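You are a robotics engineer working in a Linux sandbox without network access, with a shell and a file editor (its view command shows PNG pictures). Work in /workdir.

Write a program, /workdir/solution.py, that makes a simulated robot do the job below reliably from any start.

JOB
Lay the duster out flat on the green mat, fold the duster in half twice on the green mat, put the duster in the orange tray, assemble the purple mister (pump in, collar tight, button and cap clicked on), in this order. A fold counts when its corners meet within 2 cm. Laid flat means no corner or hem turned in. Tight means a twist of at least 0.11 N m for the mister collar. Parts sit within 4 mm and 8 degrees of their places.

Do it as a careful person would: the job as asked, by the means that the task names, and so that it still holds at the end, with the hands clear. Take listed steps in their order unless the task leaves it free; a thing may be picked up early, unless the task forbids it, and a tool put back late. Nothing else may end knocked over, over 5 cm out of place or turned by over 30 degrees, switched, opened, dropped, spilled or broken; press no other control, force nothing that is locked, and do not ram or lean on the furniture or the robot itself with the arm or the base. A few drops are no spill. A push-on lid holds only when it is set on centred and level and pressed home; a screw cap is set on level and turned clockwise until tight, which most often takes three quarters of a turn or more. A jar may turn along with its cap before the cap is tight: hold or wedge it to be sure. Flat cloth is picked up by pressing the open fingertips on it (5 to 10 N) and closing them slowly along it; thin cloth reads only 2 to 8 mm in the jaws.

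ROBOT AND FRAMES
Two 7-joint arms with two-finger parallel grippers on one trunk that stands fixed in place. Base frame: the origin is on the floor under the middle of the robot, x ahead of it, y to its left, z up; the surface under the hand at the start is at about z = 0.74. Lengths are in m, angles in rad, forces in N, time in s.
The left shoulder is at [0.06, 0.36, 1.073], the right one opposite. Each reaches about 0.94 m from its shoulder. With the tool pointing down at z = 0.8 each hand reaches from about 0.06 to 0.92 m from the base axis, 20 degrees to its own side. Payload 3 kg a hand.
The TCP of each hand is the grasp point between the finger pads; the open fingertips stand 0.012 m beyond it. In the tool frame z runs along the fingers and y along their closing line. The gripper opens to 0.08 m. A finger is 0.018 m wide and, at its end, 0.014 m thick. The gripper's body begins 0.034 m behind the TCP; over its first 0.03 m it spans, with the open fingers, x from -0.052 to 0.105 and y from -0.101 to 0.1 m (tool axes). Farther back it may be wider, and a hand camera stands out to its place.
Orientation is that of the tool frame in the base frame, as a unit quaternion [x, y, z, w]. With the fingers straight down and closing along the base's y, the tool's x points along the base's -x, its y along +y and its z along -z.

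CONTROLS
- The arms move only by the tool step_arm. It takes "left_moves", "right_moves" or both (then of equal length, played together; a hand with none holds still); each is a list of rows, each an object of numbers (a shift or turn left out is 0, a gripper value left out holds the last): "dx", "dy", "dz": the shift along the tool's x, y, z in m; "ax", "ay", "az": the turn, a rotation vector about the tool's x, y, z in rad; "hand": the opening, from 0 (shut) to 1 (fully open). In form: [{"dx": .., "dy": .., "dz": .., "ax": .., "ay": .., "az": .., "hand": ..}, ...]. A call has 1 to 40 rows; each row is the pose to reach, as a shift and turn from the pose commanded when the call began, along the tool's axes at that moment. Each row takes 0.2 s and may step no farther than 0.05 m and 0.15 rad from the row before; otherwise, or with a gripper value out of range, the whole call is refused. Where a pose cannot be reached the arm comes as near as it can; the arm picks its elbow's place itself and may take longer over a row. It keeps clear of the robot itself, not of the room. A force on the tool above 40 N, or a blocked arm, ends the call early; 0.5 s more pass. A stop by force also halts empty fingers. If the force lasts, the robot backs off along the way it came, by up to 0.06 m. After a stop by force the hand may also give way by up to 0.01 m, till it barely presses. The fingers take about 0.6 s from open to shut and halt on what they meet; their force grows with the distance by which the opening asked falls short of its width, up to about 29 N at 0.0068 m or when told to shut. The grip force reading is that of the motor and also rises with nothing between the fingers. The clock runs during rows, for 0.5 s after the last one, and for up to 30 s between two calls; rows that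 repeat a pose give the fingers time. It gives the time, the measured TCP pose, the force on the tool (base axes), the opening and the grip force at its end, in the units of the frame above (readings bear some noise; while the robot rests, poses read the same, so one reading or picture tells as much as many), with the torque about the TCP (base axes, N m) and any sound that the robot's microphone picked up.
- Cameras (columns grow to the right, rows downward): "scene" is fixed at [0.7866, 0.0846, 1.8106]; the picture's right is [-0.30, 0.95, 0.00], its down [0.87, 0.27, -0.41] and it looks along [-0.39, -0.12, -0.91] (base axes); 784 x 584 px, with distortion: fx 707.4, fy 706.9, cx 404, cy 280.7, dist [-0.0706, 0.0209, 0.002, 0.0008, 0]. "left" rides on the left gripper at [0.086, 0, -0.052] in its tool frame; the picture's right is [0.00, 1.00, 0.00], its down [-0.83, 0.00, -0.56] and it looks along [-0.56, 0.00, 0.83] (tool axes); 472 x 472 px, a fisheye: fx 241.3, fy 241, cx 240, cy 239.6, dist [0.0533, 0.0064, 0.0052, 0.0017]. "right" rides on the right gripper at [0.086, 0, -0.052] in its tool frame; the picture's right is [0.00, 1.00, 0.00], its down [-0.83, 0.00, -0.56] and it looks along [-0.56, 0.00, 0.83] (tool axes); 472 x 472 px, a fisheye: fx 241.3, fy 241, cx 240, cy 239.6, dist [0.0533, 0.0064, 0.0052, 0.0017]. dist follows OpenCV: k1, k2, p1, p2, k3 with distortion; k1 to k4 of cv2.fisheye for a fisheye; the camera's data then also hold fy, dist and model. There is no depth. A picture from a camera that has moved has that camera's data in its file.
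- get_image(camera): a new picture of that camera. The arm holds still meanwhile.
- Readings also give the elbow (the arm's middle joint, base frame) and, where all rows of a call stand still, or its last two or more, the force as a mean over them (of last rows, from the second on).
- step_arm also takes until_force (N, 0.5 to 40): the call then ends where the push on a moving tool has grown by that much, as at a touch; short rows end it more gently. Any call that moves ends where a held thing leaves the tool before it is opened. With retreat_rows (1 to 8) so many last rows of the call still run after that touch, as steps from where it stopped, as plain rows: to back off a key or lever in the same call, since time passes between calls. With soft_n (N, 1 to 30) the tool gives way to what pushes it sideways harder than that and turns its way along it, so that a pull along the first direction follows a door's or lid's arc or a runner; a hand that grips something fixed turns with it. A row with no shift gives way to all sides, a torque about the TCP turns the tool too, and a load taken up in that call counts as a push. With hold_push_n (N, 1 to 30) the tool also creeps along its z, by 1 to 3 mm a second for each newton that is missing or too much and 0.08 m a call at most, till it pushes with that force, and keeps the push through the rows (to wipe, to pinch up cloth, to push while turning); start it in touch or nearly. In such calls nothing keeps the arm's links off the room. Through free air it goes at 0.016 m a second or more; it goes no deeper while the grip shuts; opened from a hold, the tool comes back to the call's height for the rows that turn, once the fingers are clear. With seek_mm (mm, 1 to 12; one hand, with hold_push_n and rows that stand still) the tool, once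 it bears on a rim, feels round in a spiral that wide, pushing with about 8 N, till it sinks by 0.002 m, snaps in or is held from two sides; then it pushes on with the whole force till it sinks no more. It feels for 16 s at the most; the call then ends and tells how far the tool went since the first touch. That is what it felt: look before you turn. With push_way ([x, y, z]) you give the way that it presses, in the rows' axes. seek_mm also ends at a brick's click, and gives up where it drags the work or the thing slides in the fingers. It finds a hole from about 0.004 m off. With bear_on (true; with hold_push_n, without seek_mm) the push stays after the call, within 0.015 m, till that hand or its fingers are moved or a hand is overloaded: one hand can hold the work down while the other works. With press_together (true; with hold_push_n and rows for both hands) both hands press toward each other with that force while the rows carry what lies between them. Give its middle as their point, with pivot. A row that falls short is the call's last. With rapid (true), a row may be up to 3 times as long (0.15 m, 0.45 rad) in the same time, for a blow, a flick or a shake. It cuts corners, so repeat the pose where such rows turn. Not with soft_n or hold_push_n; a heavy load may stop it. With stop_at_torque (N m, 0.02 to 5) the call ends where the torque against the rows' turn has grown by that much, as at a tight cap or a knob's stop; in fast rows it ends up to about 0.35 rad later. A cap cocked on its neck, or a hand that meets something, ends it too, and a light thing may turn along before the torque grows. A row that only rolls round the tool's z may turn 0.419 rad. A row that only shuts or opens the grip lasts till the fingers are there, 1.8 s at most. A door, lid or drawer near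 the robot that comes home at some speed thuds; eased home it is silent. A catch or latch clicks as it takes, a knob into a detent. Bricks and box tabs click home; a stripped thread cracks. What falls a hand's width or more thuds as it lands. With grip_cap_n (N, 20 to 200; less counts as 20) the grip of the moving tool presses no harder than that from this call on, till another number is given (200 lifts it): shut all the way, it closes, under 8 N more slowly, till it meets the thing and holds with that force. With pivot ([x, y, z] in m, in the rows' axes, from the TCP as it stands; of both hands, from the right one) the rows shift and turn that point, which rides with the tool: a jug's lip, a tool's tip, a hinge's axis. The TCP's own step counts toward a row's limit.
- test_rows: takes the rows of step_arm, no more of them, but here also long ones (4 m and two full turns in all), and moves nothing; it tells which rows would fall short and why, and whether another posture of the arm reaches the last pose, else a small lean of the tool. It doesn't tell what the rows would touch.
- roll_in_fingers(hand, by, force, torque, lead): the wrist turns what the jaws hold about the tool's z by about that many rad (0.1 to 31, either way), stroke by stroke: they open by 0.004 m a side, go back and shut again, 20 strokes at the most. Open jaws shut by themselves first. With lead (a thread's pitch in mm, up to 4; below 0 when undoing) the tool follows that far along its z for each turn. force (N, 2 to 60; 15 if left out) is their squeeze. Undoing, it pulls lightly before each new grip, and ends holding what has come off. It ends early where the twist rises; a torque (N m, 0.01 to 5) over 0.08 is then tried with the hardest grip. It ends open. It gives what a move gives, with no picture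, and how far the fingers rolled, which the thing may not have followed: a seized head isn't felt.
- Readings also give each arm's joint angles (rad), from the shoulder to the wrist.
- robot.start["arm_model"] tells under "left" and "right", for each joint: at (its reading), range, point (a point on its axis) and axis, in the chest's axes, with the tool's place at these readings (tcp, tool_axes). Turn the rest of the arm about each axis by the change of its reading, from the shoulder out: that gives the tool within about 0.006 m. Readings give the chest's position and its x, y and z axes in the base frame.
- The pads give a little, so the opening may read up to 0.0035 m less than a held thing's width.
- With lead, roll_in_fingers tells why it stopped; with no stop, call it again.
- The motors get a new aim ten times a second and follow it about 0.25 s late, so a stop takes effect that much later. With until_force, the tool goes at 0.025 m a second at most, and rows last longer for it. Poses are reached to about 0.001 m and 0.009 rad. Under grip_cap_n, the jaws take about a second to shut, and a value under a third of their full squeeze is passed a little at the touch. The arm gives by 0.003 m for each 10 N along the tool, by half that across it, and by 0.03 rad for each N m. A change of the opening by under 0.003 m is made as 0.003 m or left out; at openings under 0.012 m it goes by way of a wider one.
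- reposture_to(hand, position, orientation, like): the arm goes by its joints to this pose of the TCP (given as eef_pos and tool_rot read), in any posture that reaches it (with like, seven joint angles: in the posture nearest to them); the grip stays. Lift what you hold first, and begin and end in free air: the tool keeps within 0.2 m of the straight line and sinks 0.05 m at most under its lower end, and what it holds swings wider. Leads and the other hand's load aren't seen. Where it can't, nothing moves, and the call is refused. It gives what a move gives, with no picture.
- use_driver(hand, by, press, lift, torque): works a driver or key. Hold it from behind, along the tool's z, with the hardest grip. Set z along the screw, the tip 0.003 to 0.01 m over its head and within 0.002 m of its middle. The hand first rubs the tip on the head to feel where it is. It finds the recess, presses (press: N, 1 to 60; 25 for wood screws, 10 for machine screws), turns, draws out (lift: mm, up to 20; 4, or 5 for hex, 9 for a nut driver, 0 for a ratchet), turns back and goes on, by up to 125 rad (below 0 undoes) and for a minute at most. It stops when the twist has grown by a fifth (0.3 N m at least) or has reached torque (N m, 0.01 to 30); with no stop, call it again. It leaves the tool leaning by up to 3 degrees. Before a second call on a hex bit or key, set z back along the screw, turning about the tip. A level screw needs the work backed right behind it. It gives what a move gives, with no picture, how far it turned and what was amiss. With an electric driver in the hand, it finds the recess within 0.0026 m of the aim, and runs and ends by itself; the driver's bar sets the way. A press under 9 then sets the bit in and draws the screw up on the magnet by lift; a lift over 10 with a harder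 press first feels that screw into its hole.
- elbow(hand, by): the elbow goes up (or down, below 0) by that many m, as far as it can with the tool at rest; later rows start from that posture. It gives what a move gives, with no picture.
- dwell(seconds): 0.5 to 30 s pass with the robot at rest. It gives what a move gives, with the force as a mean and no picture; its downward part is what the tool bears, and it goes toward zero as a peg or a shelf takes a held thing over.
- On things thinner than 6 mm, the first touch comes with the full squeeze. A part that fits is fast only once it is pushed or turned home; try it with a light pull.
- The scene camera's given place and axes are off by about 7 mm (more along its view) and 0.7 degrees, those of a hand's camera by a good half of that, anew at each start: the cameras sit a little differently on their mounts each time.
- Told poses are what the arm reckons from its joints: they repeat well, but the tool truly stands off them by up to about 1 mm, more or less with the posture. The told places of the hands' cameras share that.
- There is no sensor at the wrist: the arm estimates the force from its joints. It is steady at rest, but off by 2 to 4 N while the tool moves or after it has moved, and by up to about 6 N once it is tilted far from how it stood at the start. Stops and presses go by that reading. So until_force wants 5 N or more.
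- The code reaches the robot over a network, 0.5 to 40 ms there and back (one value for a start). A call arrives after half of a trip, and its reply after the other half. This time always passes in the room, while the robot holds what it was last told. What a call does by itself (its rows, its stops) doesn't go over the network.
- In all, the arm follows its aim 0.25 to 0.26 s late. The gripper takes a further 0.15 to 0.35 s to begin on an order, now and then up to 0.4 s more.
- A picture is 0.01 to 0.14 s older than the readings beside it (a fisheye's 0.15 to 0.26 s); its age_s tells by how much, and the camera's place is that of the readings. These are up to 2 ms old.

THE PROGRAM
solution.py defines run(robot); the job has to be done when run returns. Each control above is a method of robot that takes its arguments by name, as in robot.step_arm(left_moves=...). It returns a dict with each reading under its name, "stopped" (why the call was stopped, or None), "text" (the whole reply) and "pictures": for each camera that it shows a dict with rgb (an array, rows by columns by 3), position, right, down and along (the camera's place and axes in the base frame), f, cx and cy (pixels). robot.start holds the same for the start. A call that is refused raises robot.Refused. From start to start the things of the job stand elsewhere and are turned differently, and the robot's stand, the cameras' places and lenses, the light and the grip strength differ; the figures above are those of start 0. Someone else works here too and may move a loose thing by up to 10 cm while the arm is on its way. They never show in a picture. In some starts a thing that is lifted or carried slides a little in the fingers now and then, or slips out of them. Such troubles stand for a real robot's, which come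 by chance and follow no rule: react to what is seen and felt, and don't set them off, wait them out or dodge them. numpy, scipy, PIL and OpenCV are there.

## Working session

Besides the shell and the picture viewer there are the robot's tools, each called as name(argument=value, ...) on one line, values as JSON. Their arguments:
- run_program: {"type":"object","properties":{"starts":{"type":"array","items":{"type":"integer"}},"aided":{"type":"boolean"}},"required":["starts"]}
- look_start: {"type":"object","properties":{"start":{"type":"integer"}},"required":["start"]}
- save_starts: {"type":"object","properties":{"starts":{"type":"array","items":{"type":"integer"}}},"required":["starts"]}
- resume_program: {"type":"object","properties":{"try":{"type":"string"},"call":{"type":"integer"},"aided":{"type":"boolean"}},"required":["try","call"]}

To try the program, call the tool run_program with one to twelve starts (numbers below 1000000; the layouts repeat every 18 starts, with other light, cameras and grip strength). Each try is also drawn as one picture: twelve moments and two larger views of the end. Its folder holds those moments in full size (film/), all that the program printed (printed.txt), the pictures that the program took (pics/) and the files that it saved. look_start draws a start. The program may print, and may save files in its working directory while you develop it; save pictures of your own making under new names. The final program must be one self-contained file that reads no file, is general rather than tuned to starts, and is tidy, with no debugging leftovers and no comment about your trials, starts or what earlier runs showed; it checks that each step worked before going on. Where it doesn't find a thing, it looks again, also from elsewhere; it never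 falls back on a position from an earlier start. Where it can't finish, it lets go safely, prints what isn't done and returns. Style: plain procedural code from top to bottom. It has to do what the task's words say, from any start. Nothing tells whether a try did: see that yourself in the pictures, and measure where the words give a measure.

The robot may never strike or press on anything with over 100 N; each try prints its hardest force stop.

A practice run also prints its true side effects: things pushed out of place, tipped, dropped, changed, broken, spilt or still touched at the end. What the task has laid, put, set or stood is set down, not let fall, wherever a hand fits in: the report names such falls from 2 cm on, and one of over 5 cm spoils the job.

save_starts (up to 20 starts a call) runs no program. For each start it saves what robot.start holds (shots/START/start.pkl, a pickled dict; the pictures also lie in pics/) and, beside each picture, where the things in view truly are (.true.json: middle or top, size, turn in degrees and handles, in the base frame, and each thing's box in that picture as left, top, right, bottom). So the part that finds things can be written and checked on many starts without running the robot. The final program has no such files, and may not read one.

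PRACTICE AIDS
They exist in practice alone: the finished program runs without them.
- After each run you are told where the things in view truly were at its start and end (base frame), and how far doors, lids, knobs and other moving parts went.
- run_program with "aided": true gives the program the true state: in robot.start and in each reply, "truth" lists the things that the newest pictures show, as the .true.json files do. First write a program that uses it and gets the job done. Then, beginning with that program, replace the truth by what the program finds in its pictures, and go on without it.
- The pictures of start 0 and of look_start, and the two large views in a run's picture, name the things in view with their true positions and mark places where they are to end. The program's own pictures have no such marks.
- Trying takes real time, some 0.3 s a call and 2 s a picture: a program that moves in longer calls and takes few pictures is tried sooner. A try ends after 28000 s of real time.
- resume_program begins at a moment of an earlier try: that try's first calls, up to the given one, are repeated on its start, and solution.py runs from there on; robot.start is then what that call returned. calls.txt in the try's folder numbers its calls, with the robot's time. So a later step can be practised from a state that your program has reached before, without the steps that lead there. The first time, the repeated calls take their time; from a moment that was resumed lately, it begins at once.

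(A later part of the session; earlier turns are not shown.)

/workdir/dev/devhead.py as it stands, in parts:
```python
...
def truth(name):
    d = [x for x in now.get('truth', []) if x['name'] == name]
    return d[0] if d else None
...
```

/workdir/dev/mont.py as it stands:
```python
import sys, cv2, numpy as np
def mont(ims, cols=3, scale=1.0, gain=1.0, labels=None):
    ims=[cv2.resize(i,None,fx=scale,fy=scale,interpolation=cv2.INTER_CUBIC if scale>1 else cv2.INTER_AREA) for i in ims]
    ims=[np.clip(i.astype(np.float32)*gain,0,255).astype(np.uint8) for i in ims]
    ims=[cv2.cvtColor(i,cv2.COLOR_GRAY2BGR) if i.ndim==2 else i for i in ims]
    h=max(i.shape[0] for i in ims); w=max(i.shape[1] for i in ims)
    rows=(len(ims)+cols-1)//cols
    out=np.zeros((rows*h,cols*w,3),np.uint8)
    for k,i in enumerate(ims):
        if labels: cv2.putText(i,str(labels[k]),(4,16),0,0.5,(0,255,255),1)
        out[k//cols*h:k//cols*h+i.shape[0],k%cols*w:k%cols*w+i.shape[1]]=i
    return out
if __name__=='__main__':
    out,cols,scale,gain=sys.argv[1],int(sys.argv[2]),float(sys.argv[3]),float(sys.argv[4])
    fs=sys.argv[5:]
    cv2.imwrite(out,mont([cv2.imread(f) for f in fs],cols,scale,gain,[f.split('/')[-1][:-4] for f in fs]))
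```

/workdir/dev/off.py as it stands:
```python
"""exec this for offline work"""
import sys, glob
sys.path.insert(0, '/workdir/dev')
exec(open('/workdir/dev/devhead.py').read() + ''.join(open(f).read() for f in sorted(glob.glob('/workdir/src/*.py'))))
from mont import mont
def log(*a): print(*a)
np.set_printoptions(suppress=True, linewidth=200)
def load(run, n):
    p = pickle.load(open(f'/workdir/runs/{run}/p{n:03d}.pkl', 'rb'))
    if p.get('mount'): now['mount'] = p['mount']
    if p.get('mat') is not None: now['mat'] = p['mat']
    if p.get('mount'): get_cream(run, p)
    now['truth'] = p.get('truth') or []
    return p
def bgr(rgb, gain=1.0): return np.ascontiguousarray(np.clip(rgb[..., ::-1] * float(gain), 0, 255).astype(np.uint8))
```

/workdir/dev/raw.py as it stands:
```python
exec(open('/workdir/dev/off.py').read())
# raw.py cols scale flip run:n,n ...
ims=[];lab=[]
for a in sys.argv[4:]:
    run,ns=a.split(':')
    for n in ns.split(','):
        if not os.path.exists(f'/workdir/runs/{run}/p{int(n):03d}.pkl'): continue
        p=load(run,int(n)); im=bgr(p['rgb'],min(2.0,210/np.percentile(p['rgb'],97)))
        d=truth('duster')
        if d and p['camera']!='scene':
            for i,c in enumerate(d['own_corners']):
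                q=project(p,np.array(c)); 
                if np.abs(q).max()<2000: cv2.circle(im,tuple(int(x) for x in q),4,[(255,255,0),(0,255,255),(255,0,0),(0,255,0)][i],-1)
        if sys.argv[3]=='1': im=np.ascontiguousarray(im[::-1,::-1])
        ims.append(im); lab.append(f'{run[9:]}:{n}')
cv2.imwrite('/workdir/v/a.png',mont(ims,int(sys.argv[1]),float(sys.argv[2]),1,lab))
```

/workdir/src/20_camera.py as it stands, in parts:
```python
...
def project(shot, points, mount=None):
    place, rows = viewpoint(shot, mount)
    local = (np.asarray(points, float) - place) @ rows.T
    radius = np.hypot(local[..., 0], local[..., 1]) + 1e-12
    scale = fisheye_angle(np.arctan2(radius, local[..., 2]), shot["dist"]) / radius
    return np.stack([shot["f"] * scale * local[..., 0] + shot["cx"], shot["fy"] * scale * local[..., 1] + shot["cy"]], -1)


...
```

```bash
cd /workdir; grep -n -A32 "^def draw_into_tray" dev/old50h.py | cut -c1-220; python3 dev/raw.py 4 0.8 1 085_start9:14,15,16,17 078_start9:14,15,16,17 088_start9:7,9,10,12
```

```text
532:def draw_into_tray(tip, outward):
533-    """Hung from one hand, the folded duster would collapse. So the right hand takes its four corners together,
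534-    and draws it low over the tray's rim and on to the tray's far corner."""
535-    middle, turn = now["tray"]
536-    q = squeeze_pose(tip, outward)
537-    travel({"left": parking("left")})
538-    if not pinch({"right": q}, FIRM, FULL_OPEN):
539-        return False
540-    if now.get("peek"): picture("right"); log("TNECK", now["npic"], *gaps(LENGTHWISE), truth("duster"))  #dev
541-    way = bearing(middle - q[:2])
542-    diagonal = way - wrap(4 * (way - turn - np.pi / 4)) / 4
543-    bend, end = middle - 0.05 * heading(way), middle + 0.074 * heading((way + 3 * diagonal) / 4)
544-    line = np.r_[np.linspace(q[:2], bend, 14)[1:], np.linspace(bend, end, 8)[1:]]
545-    line = np.array([place + unit(place - now["bottle"][:2]) * max(0.0, 0.15 - np.linalg.norm(place - now["bottle"][:2])) for place in line])
546-    heights = np.interp(-off_tray(line), [-0.07, -0.03, 0.035, 0.07], [0.766, 0.798, 0.798, 0.775])
547-    heights[-7:] = np.minimum.accumulate(heights[-7:])
548-    yaws = np.linspace(outward, outward + wrap((way + 3 * diagonal) / 4 - outward), len(line)) + np.pi
549-    steps = [unwound("right", leaned_to_reach("right", pose(place, z, yaw))) for place, z, yaw in zip(line, heights, yaws)]
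550-    while now.get("peek") and len(steps) > 7:  #dev
551-        stop = creep("right", *steps[:7]); steps = steps[7:]; picture("right"); log("DRAWN", now["npic"], stop, opening("right"), *gaps(0), truth("duster"))  #dev
552-    done = not creep("right", *steps) and holding(["right"])
553-    creep("right", np.r_[steps[-1][:2], TRAY_FLOOR + TIP + 0.006, steps[-1][3:]])
554-    set_jaws({"right": 0.056})
555-    lift(["right"])
556-    return done
```

View /workdir/v/a.png

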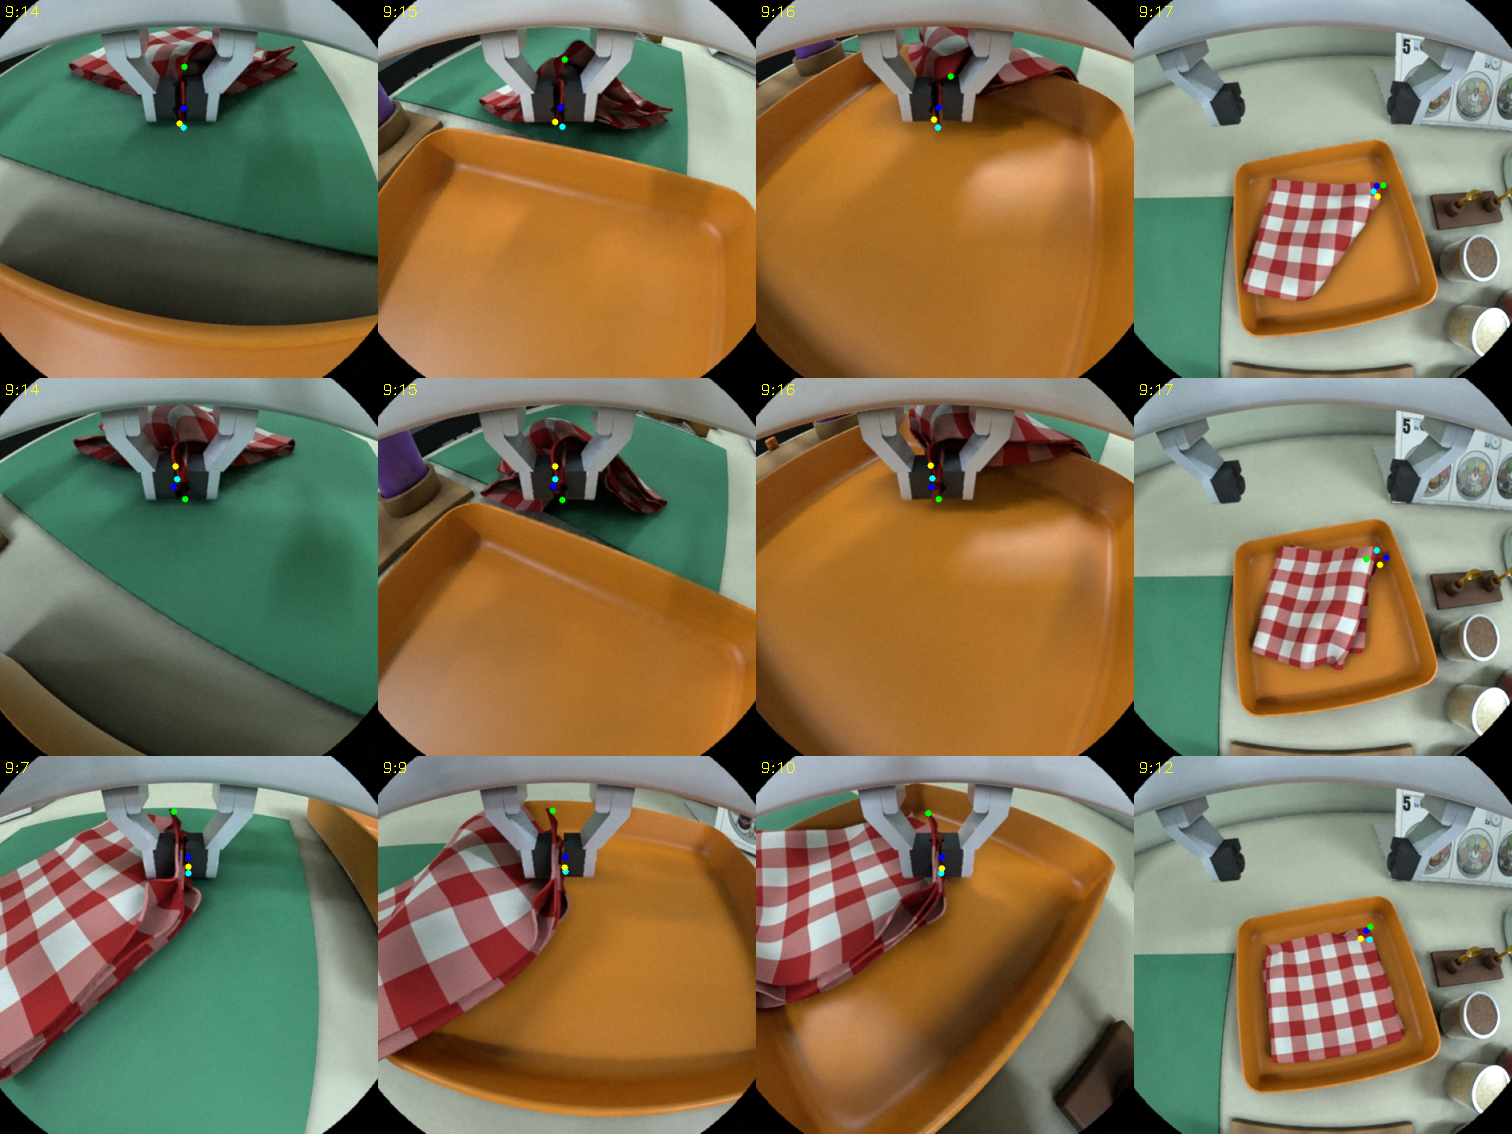

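```bash
cd /workdir; grep -A14 "^def draw_into_tray" dev/old50i.py | grep -n "pose(\|start =" | cut -c1-200; grep -A14 "^def draw_into_tray" dev/old50k.py | grep -n "pose(\|start =" | cut -c1-200; for r in 088_start9 091_start9 092_start9; do grep -E "^(DOWN|TENT|TNECK|PINCH)" runs/$r/log.txt | tail -4 | cut -c1-130; done; cat dev/zm.py | head -20; python3 - <<'E'
exec(open('/workdir/dev/off.py').read())
ims=[];lab=[]
for run,ns in (('092_start9',(9,10,11)),('091_start9',None),('088_start9',(5,6,7))):
    if ns is None:
        import re
        t=open(f'/workdir/runs/{run}/log.txt').read()
        n=int(re.findall(r'TNECK (\d+)',t)[0]); ns=(n-2,n-1,n)
    for n in ns:
        p=load(run,n); im=bgr(p['rgb'],min(2.0,210/np.percentile(p['rgb'],97)))
        im=cv2.resize(im,None,fx=3,fy=3,interpolation=cv2.INTER_CUBIC)
        d=truth('duster')
        for i,c in enumerate(d['own_corners']):
            q=project(p,np.array(c))*3+1
            cv2.circle(im,tuple(int(x) for x in q),4,[(255,255,0),(0,255,255),(255,0,0),(0,255,0)][i],-1)
        im=np.ascontiguousarray(im[::-1,::-1])[60:560,350:1000]
        ims.append(im); lab.append(f'{run[:3]}:{n}')
cv2.imwrite('/workdir/v/a.png',mont(ims,3,0.8,1,lab))
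E
```

```text
5:    start = tip - 0.05 * heading(outward)
7:        q = unwound("right", pose(start, TOUCH - 0.0005 - 0.007 * pitch, outward + np.pi / 2, pitch, -0.06))
5:    start = tip - 0.05 * heading(outward)
7:        q = unwound("right", pose(start, TOUCH - 0.0005 - 0.007 * pitch, outward + np.pi / 2, pitch, -0.06))
DOWN 5 [([-1.4, -3.6, 3.7], [-0.34, -0.16, -0.21])] {'name': 'duster', 'centre': [0.687, 0.05, 0.747], 'corners': [[0.587, 0.023, 
TENT 6 [([-0.2, -3.0, 6.1], 0.0131)] {'name': 'duster', 'centre': [0.687, 0.052, 0.747], 'corners': [[0.588, 0.023, 0.756], [0.721
PINCH 0.0 [('right', 0.7583, 0.0051, 5.9)]
TNECK 7 along [ 1.  1.  1. -3.] across [-6.  4.  2.  0.] xy 10 max 33 {'name': 'duster', 'centre': [0.687, 0.052, 0.747], 'corners
DOWN 17 [([-2.6, -7.5, 10.2], [-0.65, -0.35, -0.16])] {'name': 'duster', 'centre': [0.692, 0.049, 0.748], 'corners': [[0.593, 0.02
TENT 18 [([2.0, -1.5, 8.3], 0.0134)] {'name': 'duster', 'centre': [0.692, 0.051, 0.748], 'corners': [[0.595, 0.021, 0.757], [0.697
PINCH 0.0 [('right', 0.758, 0.0046, 8.4)]
TNECK 19 along [  2.   3.   5. -10.] across [-1.  1. -2.  3.] z [ 1.  3. 39. 35.] xy 16 max 38
DOWN 9 [([-7.0, -3.2, 16.9], [-0.72, -0.3, -0.29])] {'name': 'duster', 'centre': [0.69, 0.051, 0.747], 'corners': [[0.59, 0.025, 0
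TENT 10 [([-0.4, -6.0, 18.7], 0.0115)] {'name': 'duster', 'centre': [0.692, 0.048, 0.748], 'corners': [[0.596, 0.016, 0.754], [0.7
PINCH 0.0 [('right', 0.7577, 0.0042, 19.2)]
TNECK 11 along [ 6. -3. -3.  0.] across [  1.   7.   6. -13.] z [ 1.  2. 13. 22.] xy 21 max 29
# zm.py run n,n x0,y0,x1,y1 zoom cols
import sys,pickle,numpy as np,cv2
exec(open('/workdir/dev/off.py').read())
run=sys.argv[1]; ns=[int(x) for x in sys.argv[2].split(',')]; x0,y0,x1,y1=[int(x) for x in sys.argv[3].split(',')]; z=float(sys.argv[4]); cols=int(sys.argv[5])
ims=[]
for n in ns:
    p=pickle.load(open(f'/workdir/runs/{run}/p{n:03d}.pkl','rb')); now['mount']=p['mount']
    im=cv2.resize(np.ascontiguousarray(bgr(p['rgb'],min(2.0,210/np.percentile(p['rgb'],97)))[::-1,::-1][y0:y1,x0:x1]),None,fx=z,fy=z,interpolation=cv2.INTER_CUBIC)
    t=[d for d in (p.get('truth') or []) if d['name']=='duster']
    if t:
        for c,col in zip(project(p,np.array(t[0]['own_corners'])),[(0,255,255),(255,255,0),(255,0,0),(0,255,0)]):
            cv2.circle(im,(int((471-c[0]-x0+.5)*z),int((471-c[1]-y0+.5)*z)),3,col,-1)
    cv2.putText(im,str(n),(4,16),0,0.6,(0,255,255),1); ims.append(im)
while len(ims)%cols: ims.append(ims[0]*0)
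cv2.imwrite('/workdir/v/a.png',np.vstack([np.hstack(ims[i:i+cols]) for i in range(0,len(ims),cols)]))
```

View /workdir/v/a.png

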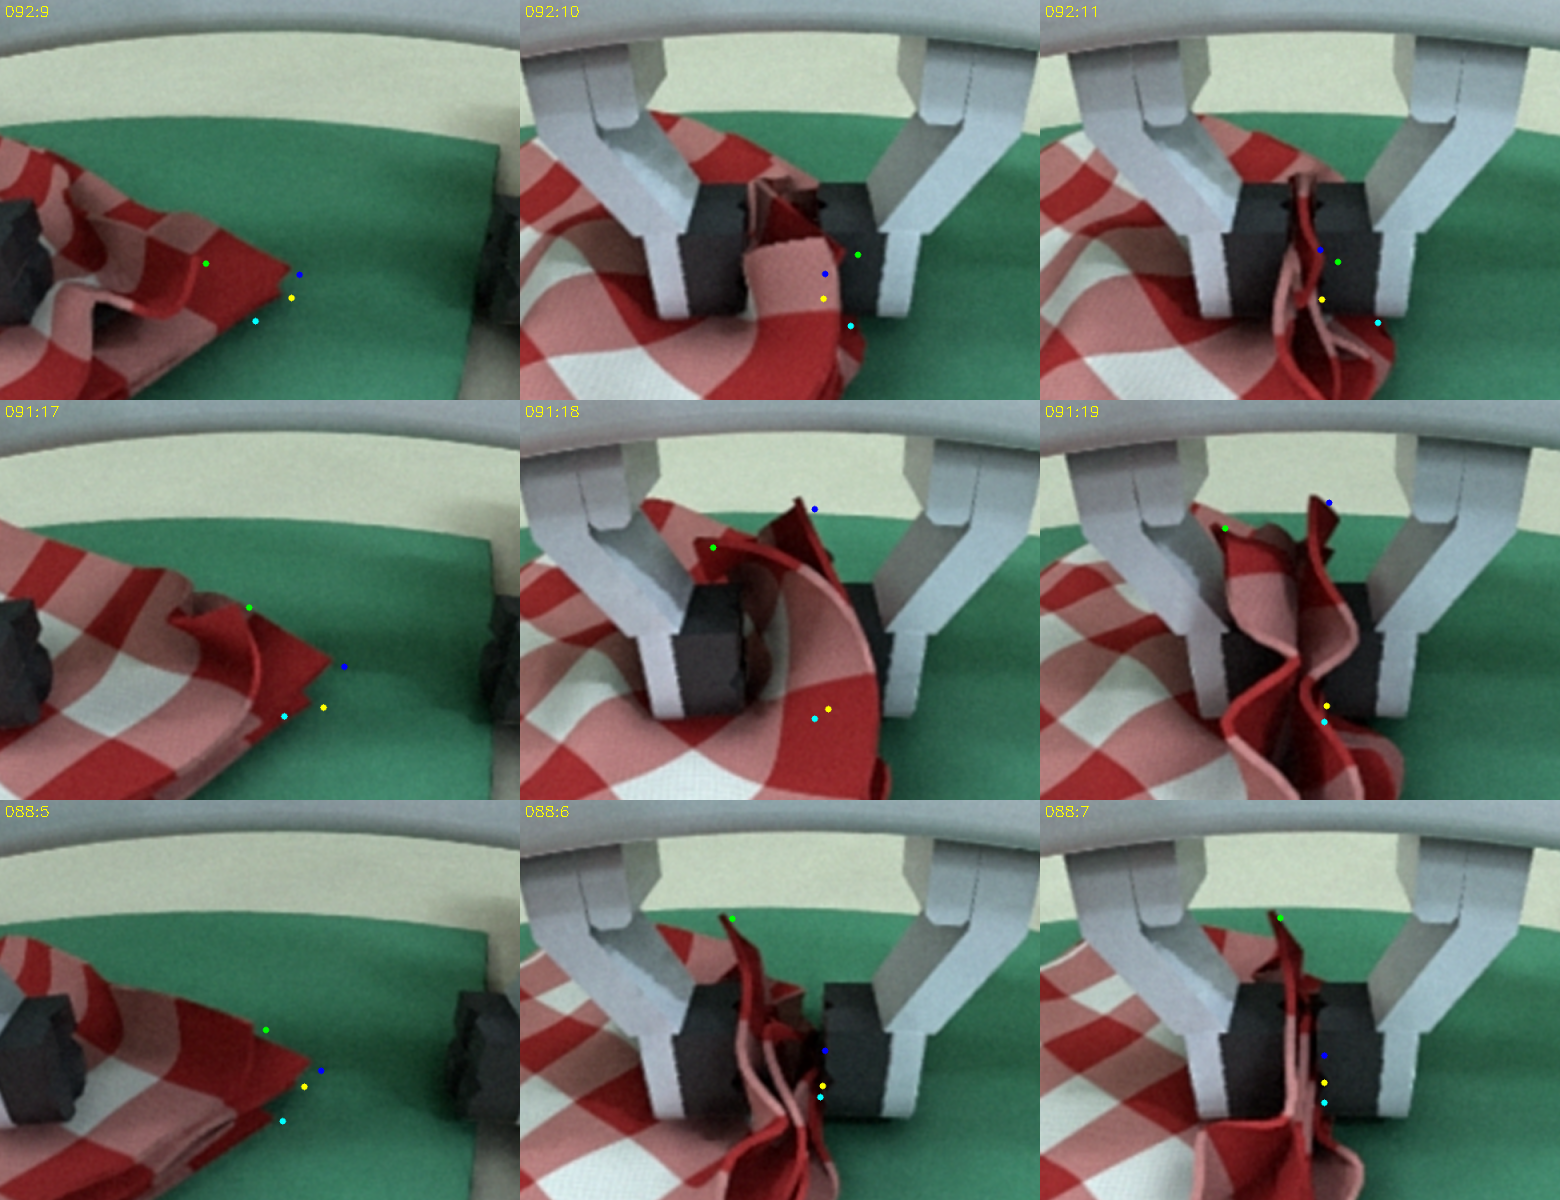

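```bash
cd /workdir; cat dev/e34.py | cut -c1-230; grep -vE "^#" runs/055_start9/log.txt | tail -12 | cut -c1-330; diff <(sed -n '/^LENGTHWISE/,/^def open_corner/p' dev/old50k.py) <(sed -n '/^LENGTHWISE/,/^def open_corner/p' src/50_cloth_move.py) | cut -c1-220
```

```text
def quick(robot):
    begin(robot); restore('050_start%d'%start_number(),12)
    now['tray']=(np.array([0.7646,-0.209]),0.157); now['bottle']=np.array([0.5408,-0.1372,0.874,0.0,0.0,1.0])
    v=cloth_view(picture('left')); show(v)
    fold_once(v)
    v=look_at_duster(); show(v,'fold1')
    return v
def run(robot):
    v=quick(robot); now['peek']=1
    if not fold_again(v):
        log('RESULT MISS fold2'); give_up_grips(); show(look_at_duster()); return
    v=look_at_duster(); show(v,'fold2')
    log('RESULT fold2',now['npic'],'call',now['calls'],*gaps(bearing(now['tray'][0]-now['mat'][:2])+np.pi/4))
    if cloth_area(v)>0.03 or gaps(0)[-1]>22: return
    if not draw_into_tray(v): log('RESULT MISS carry')
    t=now['tray'][0]
    p=look_from('right',view_pose('right',t,1.0,0.0,0.4,0.03)); log('RESULT tray',now['npic'],*gaps(0),truth('duster'))
PINCH -0.002 [('right', 0.7589, 0.0019, 4.7)]
TENT 3 {'name': 'duster', 'centre': [0.592, 0.107, 0.755], 'corners': [[0.448, 0.128, 0.744], [0.626, -0.036, 0.753], [0.733, 0.063, 0.749], [0.541, 0.245, 0.744]], 'top_z': 0.809, 'own_corners': [[0.729, 0.067, 0.748], [0.733, 0.063, 0.749], [0.541, 0.245, 0.744], [0.541, 0.238, 0.75]], 'lies_open': 0.42}
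NECK 5 0.0038 {'name': 'duster', 'centre': [0.596, 0.105, 0.754], 'corners': [[0.455, 0.135, 0.753], [0.629, -0.035, 0.756], [0.732, 0.063, 0.749], [0.556, 0.24, 0.744]], 'top_z': 0.809, 'own_corners': [[0.729, 0.07, 0.747], [0.732, 0.063, 0.749], [0.556, 0.24, 0.744], [0.562, 0.234, 0.748]], 'lies_open': 0.41}
TAUT 0.1157 0.1266 [-1.9, -0.4, 0.5] [1.9, 1.4, -1.5] 0.0037 0.0019
READY None 0.0037 0.0019 {'name': 'duster', 'centre': [0.486, 0.133, 0.811], 'corners': [[0.448, 0.068, 0.745], [0.486, 0.051, 0.75], [0.519, 0.198, 0.791], [0.482, 0.21, 0.751]], 'top_z': 0.888, 'own_corners': [[0.509, 0.196, 0.744], [0.503, 0.179, 0.746], [0.49, 0.206, 0.744], [0.482, 0.21, 0.751]], 'lies_open': 0.09}
LAID None 0.0042 0.0019 [-1.7, 0.4, 6.3] [0.6, 1.5, -0.1] {'name': 'duster', 'centre': [0.586, 0.105, 0.749], 'corners': [[0.504, 0.048, 0.744], [0.626, 0.011, 0.752], [0.656, 0.161, 0.756], [0.546, 0.197, 0.745]], 'top_z': 0.781, 'own_corners': [[0.546, 0.192, 0.744], [0.52, 0.181, 0.744], [0.546, 0.197, 0.745], [0.55, 0.195, 0
LOOK 8 fold2 call 52 t 310.2 0.281 [(145, 5), (157, 6), (224, 108)] {'name': 'duster', 'centre': [0.589, 0.105, 0.748], 'corners': [[0.504, 0.049, 0.744], [0.627, 0.016, 0.768], [0.687, 0.148, 0.751], [0.548, 0.197, 0.745]], 'top_z': 0.768, 'own_corners': [[0.548, 0.192, 0.744], [0.521, 0.181, 0.744], [0.548, 0.197, 0.745], [0.5
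RESULT fold2 8 call 52 along [  5. -16.   3.   8.] across [  3. -17.   7.   7.] max 35
PINCH -0.002 [('right', 0.7573, 0.0032, 3.4)]
DRAWN 10 None 0.003 {'name': 'duster', 'centre': [0.645, -0.01, 0.76], 'corners': [[0.571, -0.071, 0.755], [0.686, -0.089, 0.78], [0.731, 0.02, 0.744], [0.596, 0.08, 0.744]], 'top_z': 0.805, 'own_corners': [[0.596, 0.08, 0.744], [0.571, 0.061, 0.744], [0.596, 0.072, 0.747], [0.603, 0.071, 0.75]], 'lies_open': 0.23}
DRAWN 11 None 0.003 {'name': 'duster', 'centre': [0.72, -0.11, 0.77], 'corners': [[0.641, -0.16, 0.785], [0.755, -0.19, 0.763], [0.814, -0.089, 0.775], [0.68, -0.022, 0.744]], 'top_z': 0.796, 'own_corners': [[0.68, -0.022, 0.744], [0.656, -0.037, 0.744], [0.683, -0.029, 0.746], [0.695, -0.031, 0.747]], 'lies_open': 0.22}
RESULT tray 12 along [ -1. -20.   3.  17.] across [ 10. -10.  -0.   1.] max 39 {'name': 'duster', 'centre': [0.786, -0.201, 0.753], 'corners': [[0.721, -0.269, 0.76], [0.833, -0.282, 0.772], [0.856, -0.147, 0.754], [0.726, -0.115, 0.756]], 'top_z': 0.784, 'own_corners': [[0.726, -0.115, 0.756], [0.707, -0.135, 0.745], [0.73, -0.
2c2
< SCOOP = 0.045                   # so much of an edge is pushed up into the jaws
---
> SCOOP = 0.066                   # so much of an edge is pushed up into the jaws
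42c42
<     return close_on({hand: shifted(q, -0.004 * inward) for hand, q in poses.items()}, [0.0], WIDE)
---
>     return close_on({hand: shifted(q, -0.004 * inward) for hand, q in poses.items()}, [0.0], FULL_OPEN)
66,67c66,67
<     line = corner - 0.056 * heading(way) + 0.012 * heading(way + np.pi / 2) - start
<     lay_down([held_end(start + share * line, TOUCH + up, way, span) for share, up in ((0.02, 0.03), (0.12, 0.07), (0.3, 0.098), (0.5, 0.105), (0.65, 0.1))])
---
>     line = corner - (SCOOP + 0.011) * heading(way) + 0.012 * heading(way + np.pi / 2) - start
>     lay_down([held_end(start + share * line, TOUCH + up, way, span) for share, up in ((0.02, 0.025), (0.12, 0.055), (0.3, 0.077), (0.5, 0.083), (0.65, 0.08))])
73,74c73,74
<     line = corner - 0.056 * ahead + 0.012 * heading(way + np.pi / 2) - start
<     arc = [held_end(start + share * line, TOUCH + up, way, span) for share, up in ((0.78, 0.082), (0.9, 0.055), (0.98, 0.025), (1.0, 0.009))]
---
>     line = corner - (SCOOP + 0.011) * ahead + 0.012 * heading(way + np.pi / 2) - start
>     arc = [held_end(start + share * line, TOUCH + up, way, span) for share, up in ((0.78, 0.066), (0.9, 0.045), (0.98, 0.022), (1.0, 0.009))]
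78c78,79
<     move_pair([held_end(start + line + by * ahead, TOUCH + up, way, span) for by, up in ((0.04, 0.011), (0.062, 0.008), (0.068, 0.008))], 0.01, 0.14)
---
>     if now.get("peek"): move_pair([held_end(start + line + 0.045 * ahead, TOUCH + 0.011, way, span)], 0.01, 0.14); picture("right")  #dev
>     move_pair([held_end(start + line + (SCOOP + by) * ahead, TOUCH + up, way, span) for by, up in ((-0.005, 0.011), (0.017, 0.008), (0.023, 0.008))], 0.01, 0.14)
80,81d80
<     if now.get("iron"): press_along(held_end(start + line + 0.068 * ahead, TOUCH + 0.003, way, span), 0.005)  #dev
<     if now.get("iron"): picture("right"); log("IRON", now["npic"], now["left_force"], now["right_force"], *gaps(way)); order("dwell", seconds=now["iron"])  #dev
91,92c90,91
<     above = {hand: shifted(q, np.r_[-(WIDE / 2 + (hand == "right") * 0.008) * ahead, 0.08]) for hand, q in poses.items()}
<     stop = travel({"left": shifted(above["left"], 0.1 * aside), "right": above["right"]}, widths=dict.fromkeys(HANDS, WIDE), rest=1)
---
>     above = {hand: shifted(q, np.r_[-(FULL_OPEN / 2 + (hand == "right") * 0.008) * ahead, 0.08]) for hand, q in poses.items()}
>     stop = travel({"left": shifted(above["left"], 0.1 * aside), "right": above["right"]}, widths=dict.fromkeys(HANDS, FULL_OPEN), rest=1)
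98c97
<         pin_and_set(poses, ahead, WIDE)
---
>         pin_and_set(poses, ahead, FULL_OPEN)
```

```bash
cd /workdir; grep -A26 "^def draw_into_tray" runs/055_start9/solution.py | cut -c1-200; grep -h "RESULT fold2" runs/090_*/log.txt | cut -c1-170; python3 dev/raw.py 4 0.8 1 055_start9:8,9,10,11,12
```

```text
def draw_into_tray(view):
    """Hung from one hand, the folded duster would collapse. So the right hand takes the corner where all layers join,
    and draws the duster low over the tray's rim and on to its far corner."""
    middle, turn = now["tray"]
    tips = [edge["tips"][0] for edge in cloth_edges(view, 4)]
    tip = min(tips, key=lambda tip: np.linalg.norm(tip["at"] - middle))
    inward = bearing(np.mean([one["at"] for one in tips], 0) - tip["at"])
    q = pinch_pose("right", tip["end"] + 0.017 * heading(inward), [inward], (0.0, 0.1, 0.2))
    travel({"left": parking("left")})
    if not pinch({"right": q}, FIRM, 0.066):
        return False
    if now.get("peek"): picture("right")  #dev
    way = bearing(middle - q[:2])
    diagonal = way - wrap(4 * (way - turn - np.pi / 4)) / 4
    bend, end = middle - 0.05 * heading(way), middle + 0.088 * heading((way + 3 * diagonal) / 4)
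    line = np.r_[np.linspace(q[:2], bend, 14)[1:], np.linspace(bend, end, 8)[1:]]
    line = np.array([place + unit(place - now["bottle"][:2]) * max(0.0, 0.15 - np.linalg.norm(place - now["bottle"][:2])) for place in line])
    heights = np.interp(-off_tray(line), [-0.07, -0.03, 0.035, 0.07], [0.766, 0.798, 0.798, 0.774])
    heights[-7:] = np.minimum.accumulate(heights[-7:])
    steps = [unwound("right", leaned_to_reach("right", pose(place, z, inward))) for place, z in zip(line, heights)]
    while now.get("peek") and len(steps) > 6:  #dev
        stop = creep("right", *steps[:7]); steps = steps[7:]; picture("right"); log("DRAWN", now["npic"], stop, opening("right"), truth("duster"))  #dev
    done = not creep("right", *steps) and holding(["right"])
    let_go(["right"], 0.024)
    return done

# ---------------------------------------------------------------- seeing the mister
RESULT fold2 53 call 317 along [-12.   6.   6.  -0.] across [-4.  3.  1. -0.] z [17.  1.  3.  7.] xy 19 max 25
RESULT fold2 75 call 600 along [ 3. -9. 10. -4.] across [-4. -3. 11. -5.] z [ 1. 21.  6.  2.] xy 23 max 28
RESULT fold2 76 call 509 along [ 13.  11.  -8. -16.] across [-1.  4. -3. -0.] z [ 1. 11. 11. 18.] xy 29 max 34
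RESULT fold2 37 call 183 along [  7.   3.  -0. -10.] across [ 1. -0. -1. -0.] z [ 1.  3.  7. 17.] xy 17 max 23
```

View /workdir/v/a.png

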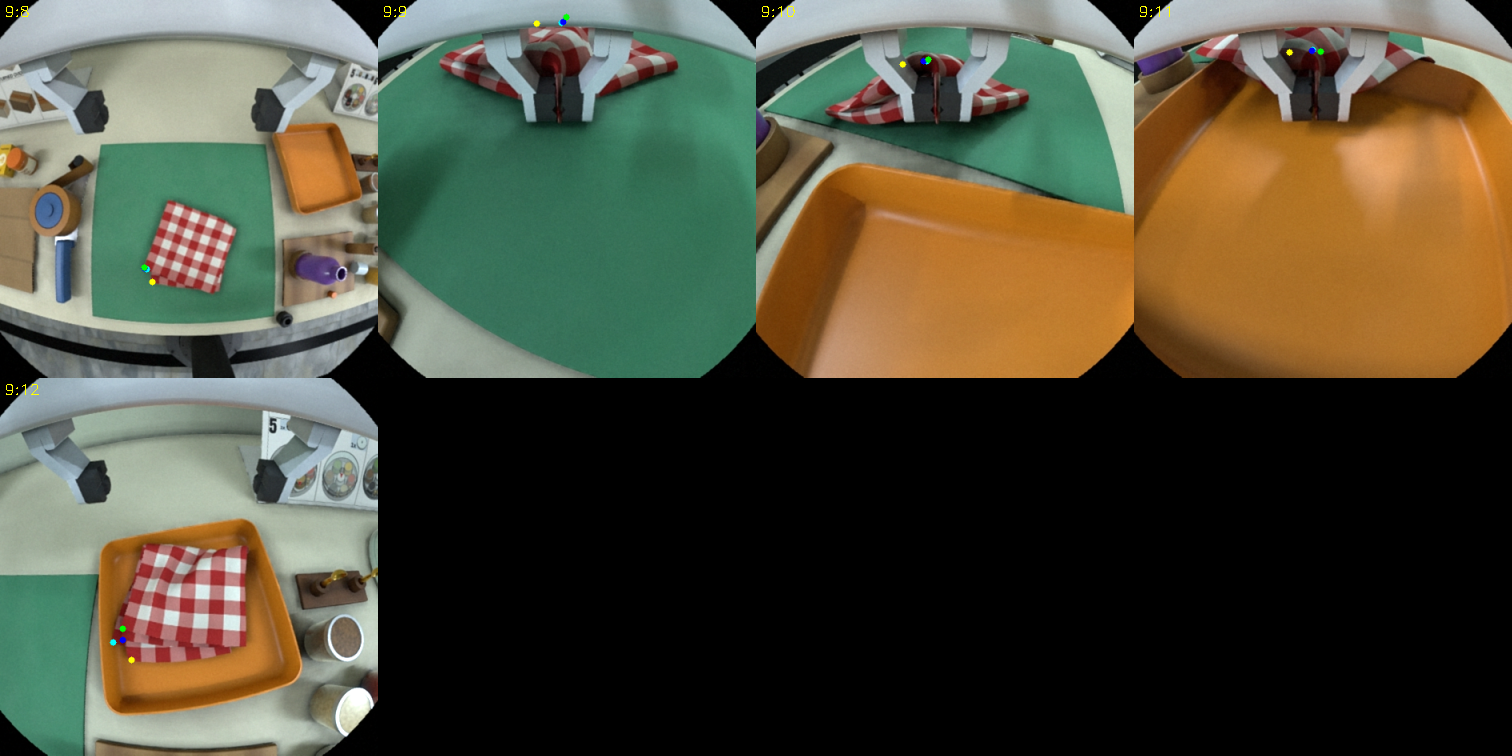

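```bash
cd /workdir; grep -H "RESULT fold" runs/090_*/log.txt | cut -c1-150; cat dev/tops.py | head -30
```

```text
runs/090_start40/log.txt:RESULT fold1 41 call 282 True [8. 2. 2. 8.]
runs/090_start40/log.txt:RESULT fold2 53 call 317 along [-12.   6.   6.  -0.] across [-4.  3.  1. -0.] z [17.  1.  3.  7.] xy 19 max 25
runs/090_start42/log.txt:RESULT fold1 64 call 568 True [ 7. 16. 16.  7.]
runs/090_start42/log.txt:RESULT fold2 75 call 600 along [ 3. -9. 10. -4.] across [-4. -3. 11. -5.] z [ 1. 21.  6.  2.] xy 23 max 28
runs/090_start43/log.txt:RESULT fold1 64 call 474 True [11. 11.  4.  4.]
runs/090_start43/log.txt:RESULT fold2 76 call 509 along [ 13.  11.  -8. -16.] across [-1.  4. -3. -0.] z [ 1. 11. 11. 18.] xy 29 max 34
runs/090_start51/log.txt:RESULT fold1 26 call 152 True [2. 2. 2. 2.]
runs/090_start51/log.txt:RESULT fold2 37 call 183 along [  7.   3.  -0. -10.] across [ 1. -0. -1. -0.] z [ 1.  3.  7. 17.] xy 17 max 23
exec(open('/workdir/dev/off.py').read())
def draw_top(p, half=0.24):
    v=cloth_view(p)
    if v is None: return np.zeros((480,480,3),np.uint8)
    im=bgr(v['rgb'],200/np.percentile(v['rgb'][v['mask']],97))
    cv2.polylines(im,[outline(v['mask']).astype(np.int32)],True,(255,255,255),1)
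    d=truth('duster')
    im=np.ascontiguousarray(im[::-1,::-1]); n=im.shape[0]-1
    P=lambda c: tuple(int(n-x) for x in to_cells(v,c))
    if os.environ.get('TIPS'):
        for t in cloth_tips(v):
            for w in ('ahead','behind'): cv2.line(im,P(t['at']),P(t['at']+0.05*t[w]),(0,255,0) if is_corner(t) else (0,140,255) if is_corner(t,1.6) else (255,0,255),2)
        for e in cloth_edges(v):
            if e['length']>0.12: cv2.putText(im,f"{e['length']*1000:.0f}/{e['stray']*1000:.0f}",P((e['tips'][0]['at']+e['tips'][1]['at'])/2+[0,0.04]),0,0.7,(255,255,255),2)
    if d:
        for i,c in enumerate(d['own_corners']):
            q=P(c); cv2.circle(im,q,4,(255,255,0),-1); cv2.putText(im,f'{i}:{(c[2]-0.743)*1000:.0f}',(q[0]+5,q[1]),0,0.6,(0,255,255),2)
    k=int(290-half*1000)
    return im[k:-k,k:-k].copy()
if __name__=='__main__':
    if os.path.exists('/workdir/v/a.png'): os.remove('/workdir/v/a.png')
    ims=[];lab=[]
    for a in sys.argv[3:]:
        run,ns=a.split(':')
        for n in ns.split(','):
            if os.path.exists(f'/workdir/runs/{run}/p{int(n):03d}.pkl'): ims.append(draw_top(load(run,int(n)))); lab.append(f'{run[9:]}:{n}')
            elif n=='0': ims.append(np.zeros((480,480,3),np.uint8)); lab.append('')
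    cv2.imwrite('/workdir/v/a.png',mont(ims,int(sys.argv[1]),float(sys.argv[2]),1,lab))
```

```bash
cd /workdir; for s in 40 42 43 51; do grep -E "^(RESULT flat|LOOK|CORNER)" runs/090_start$s/log.txt | grep -B2 -A4 "RESULT flat" | cut -c1-110 | head -8; done; python3 dev/tops.py 4 0.8 090_start40:40,41,52,53 090_start42:63,64,74,75 090_start43:63,64,75,76 090_start51:25,26,36,37
```

```text
LOOK 37 flat? call 245 t 358.6 0.935 [(296, 8), (294, 2), (301, 10), (285, 38)] {'name': 'duster', 'centre': [
LOOK 38 flat? call 259 t 380.8 0.997 [(304, 1), (302, 2), (299, 4), (296, 10)] {'name': 'duster', 'centre': [0
RESULT flat 38 call 259 t 380.8 0.98
LOOK 41 flat? call 282 t 416.4 0.519 [(304, 2), (151, 2), (306, 1), (152, 2)] {'name': 'duster', 'centre': [0.
CORNER 47 [ 0.64294385 -0.00065408] -1.3 (np.float64(0.0016779267948213226), array([ 0.64782604, -0.002365  ])
LOOK 53 flat? call 317 t 467.5 0.273 [(154, 8), (161, 3), (155, 2), (157, 2)] {'name': 'duster', 'centre': [0.
CORNER 53 [0.6386153  0.00696767] -1.31 (np.float64(0.0010746486687660613), array([ 0.63738292, -0.00599298]),
LOOK 60 flat? call 526 t 768.4 0.957 [(297, 6), (297, 21), (297, 4), (300, 2)] {'name': 'duster', 'centre': [0
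LOOK 61 flat? call 540 t 787.4 1.024 [(304, 2), (302, 2), (301, 2), (304, 3)] {'name': 'duster', 'centre': [0.
RESULT flat 61 call 540 t 787.4 1.0
LOOK 64 flat? call 568 t 828.7 0.525 [(309, 4), (155, 2), (305, 3), (154, 7)] {'name': 'duster', 'centre': [0.
CORNER 70 [ 0.59103874 -0.10246645] -1.35 (np.float64(0.0006758914857173948), array([ 0.59222261, -0.09672838]
LOOK 75 flat? call 600 t 866.9 0.271 [(158, 4), (154, 9), (147, 4), (162, 2)] {'name': 'duster', 'centre': [0.
CORNER 75 [ 0.59107408 -0.09340998] -1.31 (np.float64(0.001444378307955029), array([ 0.60112299, -0.10414262])
LOOK 60 flat? call 436 t 651.3 0.925 [(297, 4), (295, 31), (282, 8), (299, 3)] {'name': 'duster', 'centre': [0
LOOK 61 flat? call 450 t 673.2 1.012 [(301, 3), (303, 3), (301, 2), (300, 2)] {'name': 'duster', 'centre': [0.
RESULT flat 61 call 450 t 673.2 0.98
LOOK 64 flat? call 474 t 712.5 0.513 [(302, 3), (147, 4), (306, 1), (151, 1)] {'name': 'duster', 'centre': [0.
CORNER 70 [0.6405506  0.05123796] -1.28 (np.float64(0.0018276826592283225), array([0.64885046, 0.05101034]), n
LOOK 76 flat? call 509 t 761.7 0.28 [(163, 4), (153, 3), (161, 1), (157, 2)] {'name': 'duster', 'centre': [0.6
CORNER 76 [0.63322991 0.05855515] -1.31 (np.float64(0.000781905288248773), array([0.64301365, 0.04845281]), np
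LOOK 22 flat? call 115 t 164.8 0.909 [(293, 18), (294, 22), (291, 6), (300, 5)] {'name': 'duster', 'centre': [
LOOK 23 flat? call 129 t 187.8 1.007 [(300, 3), (300, 3), (301, 1), (302, 2)] {'name': 'duster', 'centre': [0.
RESULT flat 23 call 129 t 187.8 1.0
LOOK 26 flat? call 152 t 222.8 0.515 [(305, 2), (153, 4), (307, 3), (152, 2)] {'name': 'duster', 'centre': [0.
CORNER 32 [ 0.66949315 -0.15130052] -1.3 (np.float64(0.0006449301735852612), array([ 0.67029865, -0.14661892])
LOOK 37 flat? call 183 t 266.4 0.268 [(154, 3), (156, 2), (156, 4), (157, 2)] {'name': 'duster', 'centre': [0.
CORNER 37 [ 0.66355124 -0.14154303] -1.31 (np.float64(0.001102248638977268), array([ 0.66775711, -0.1507995 ])
```

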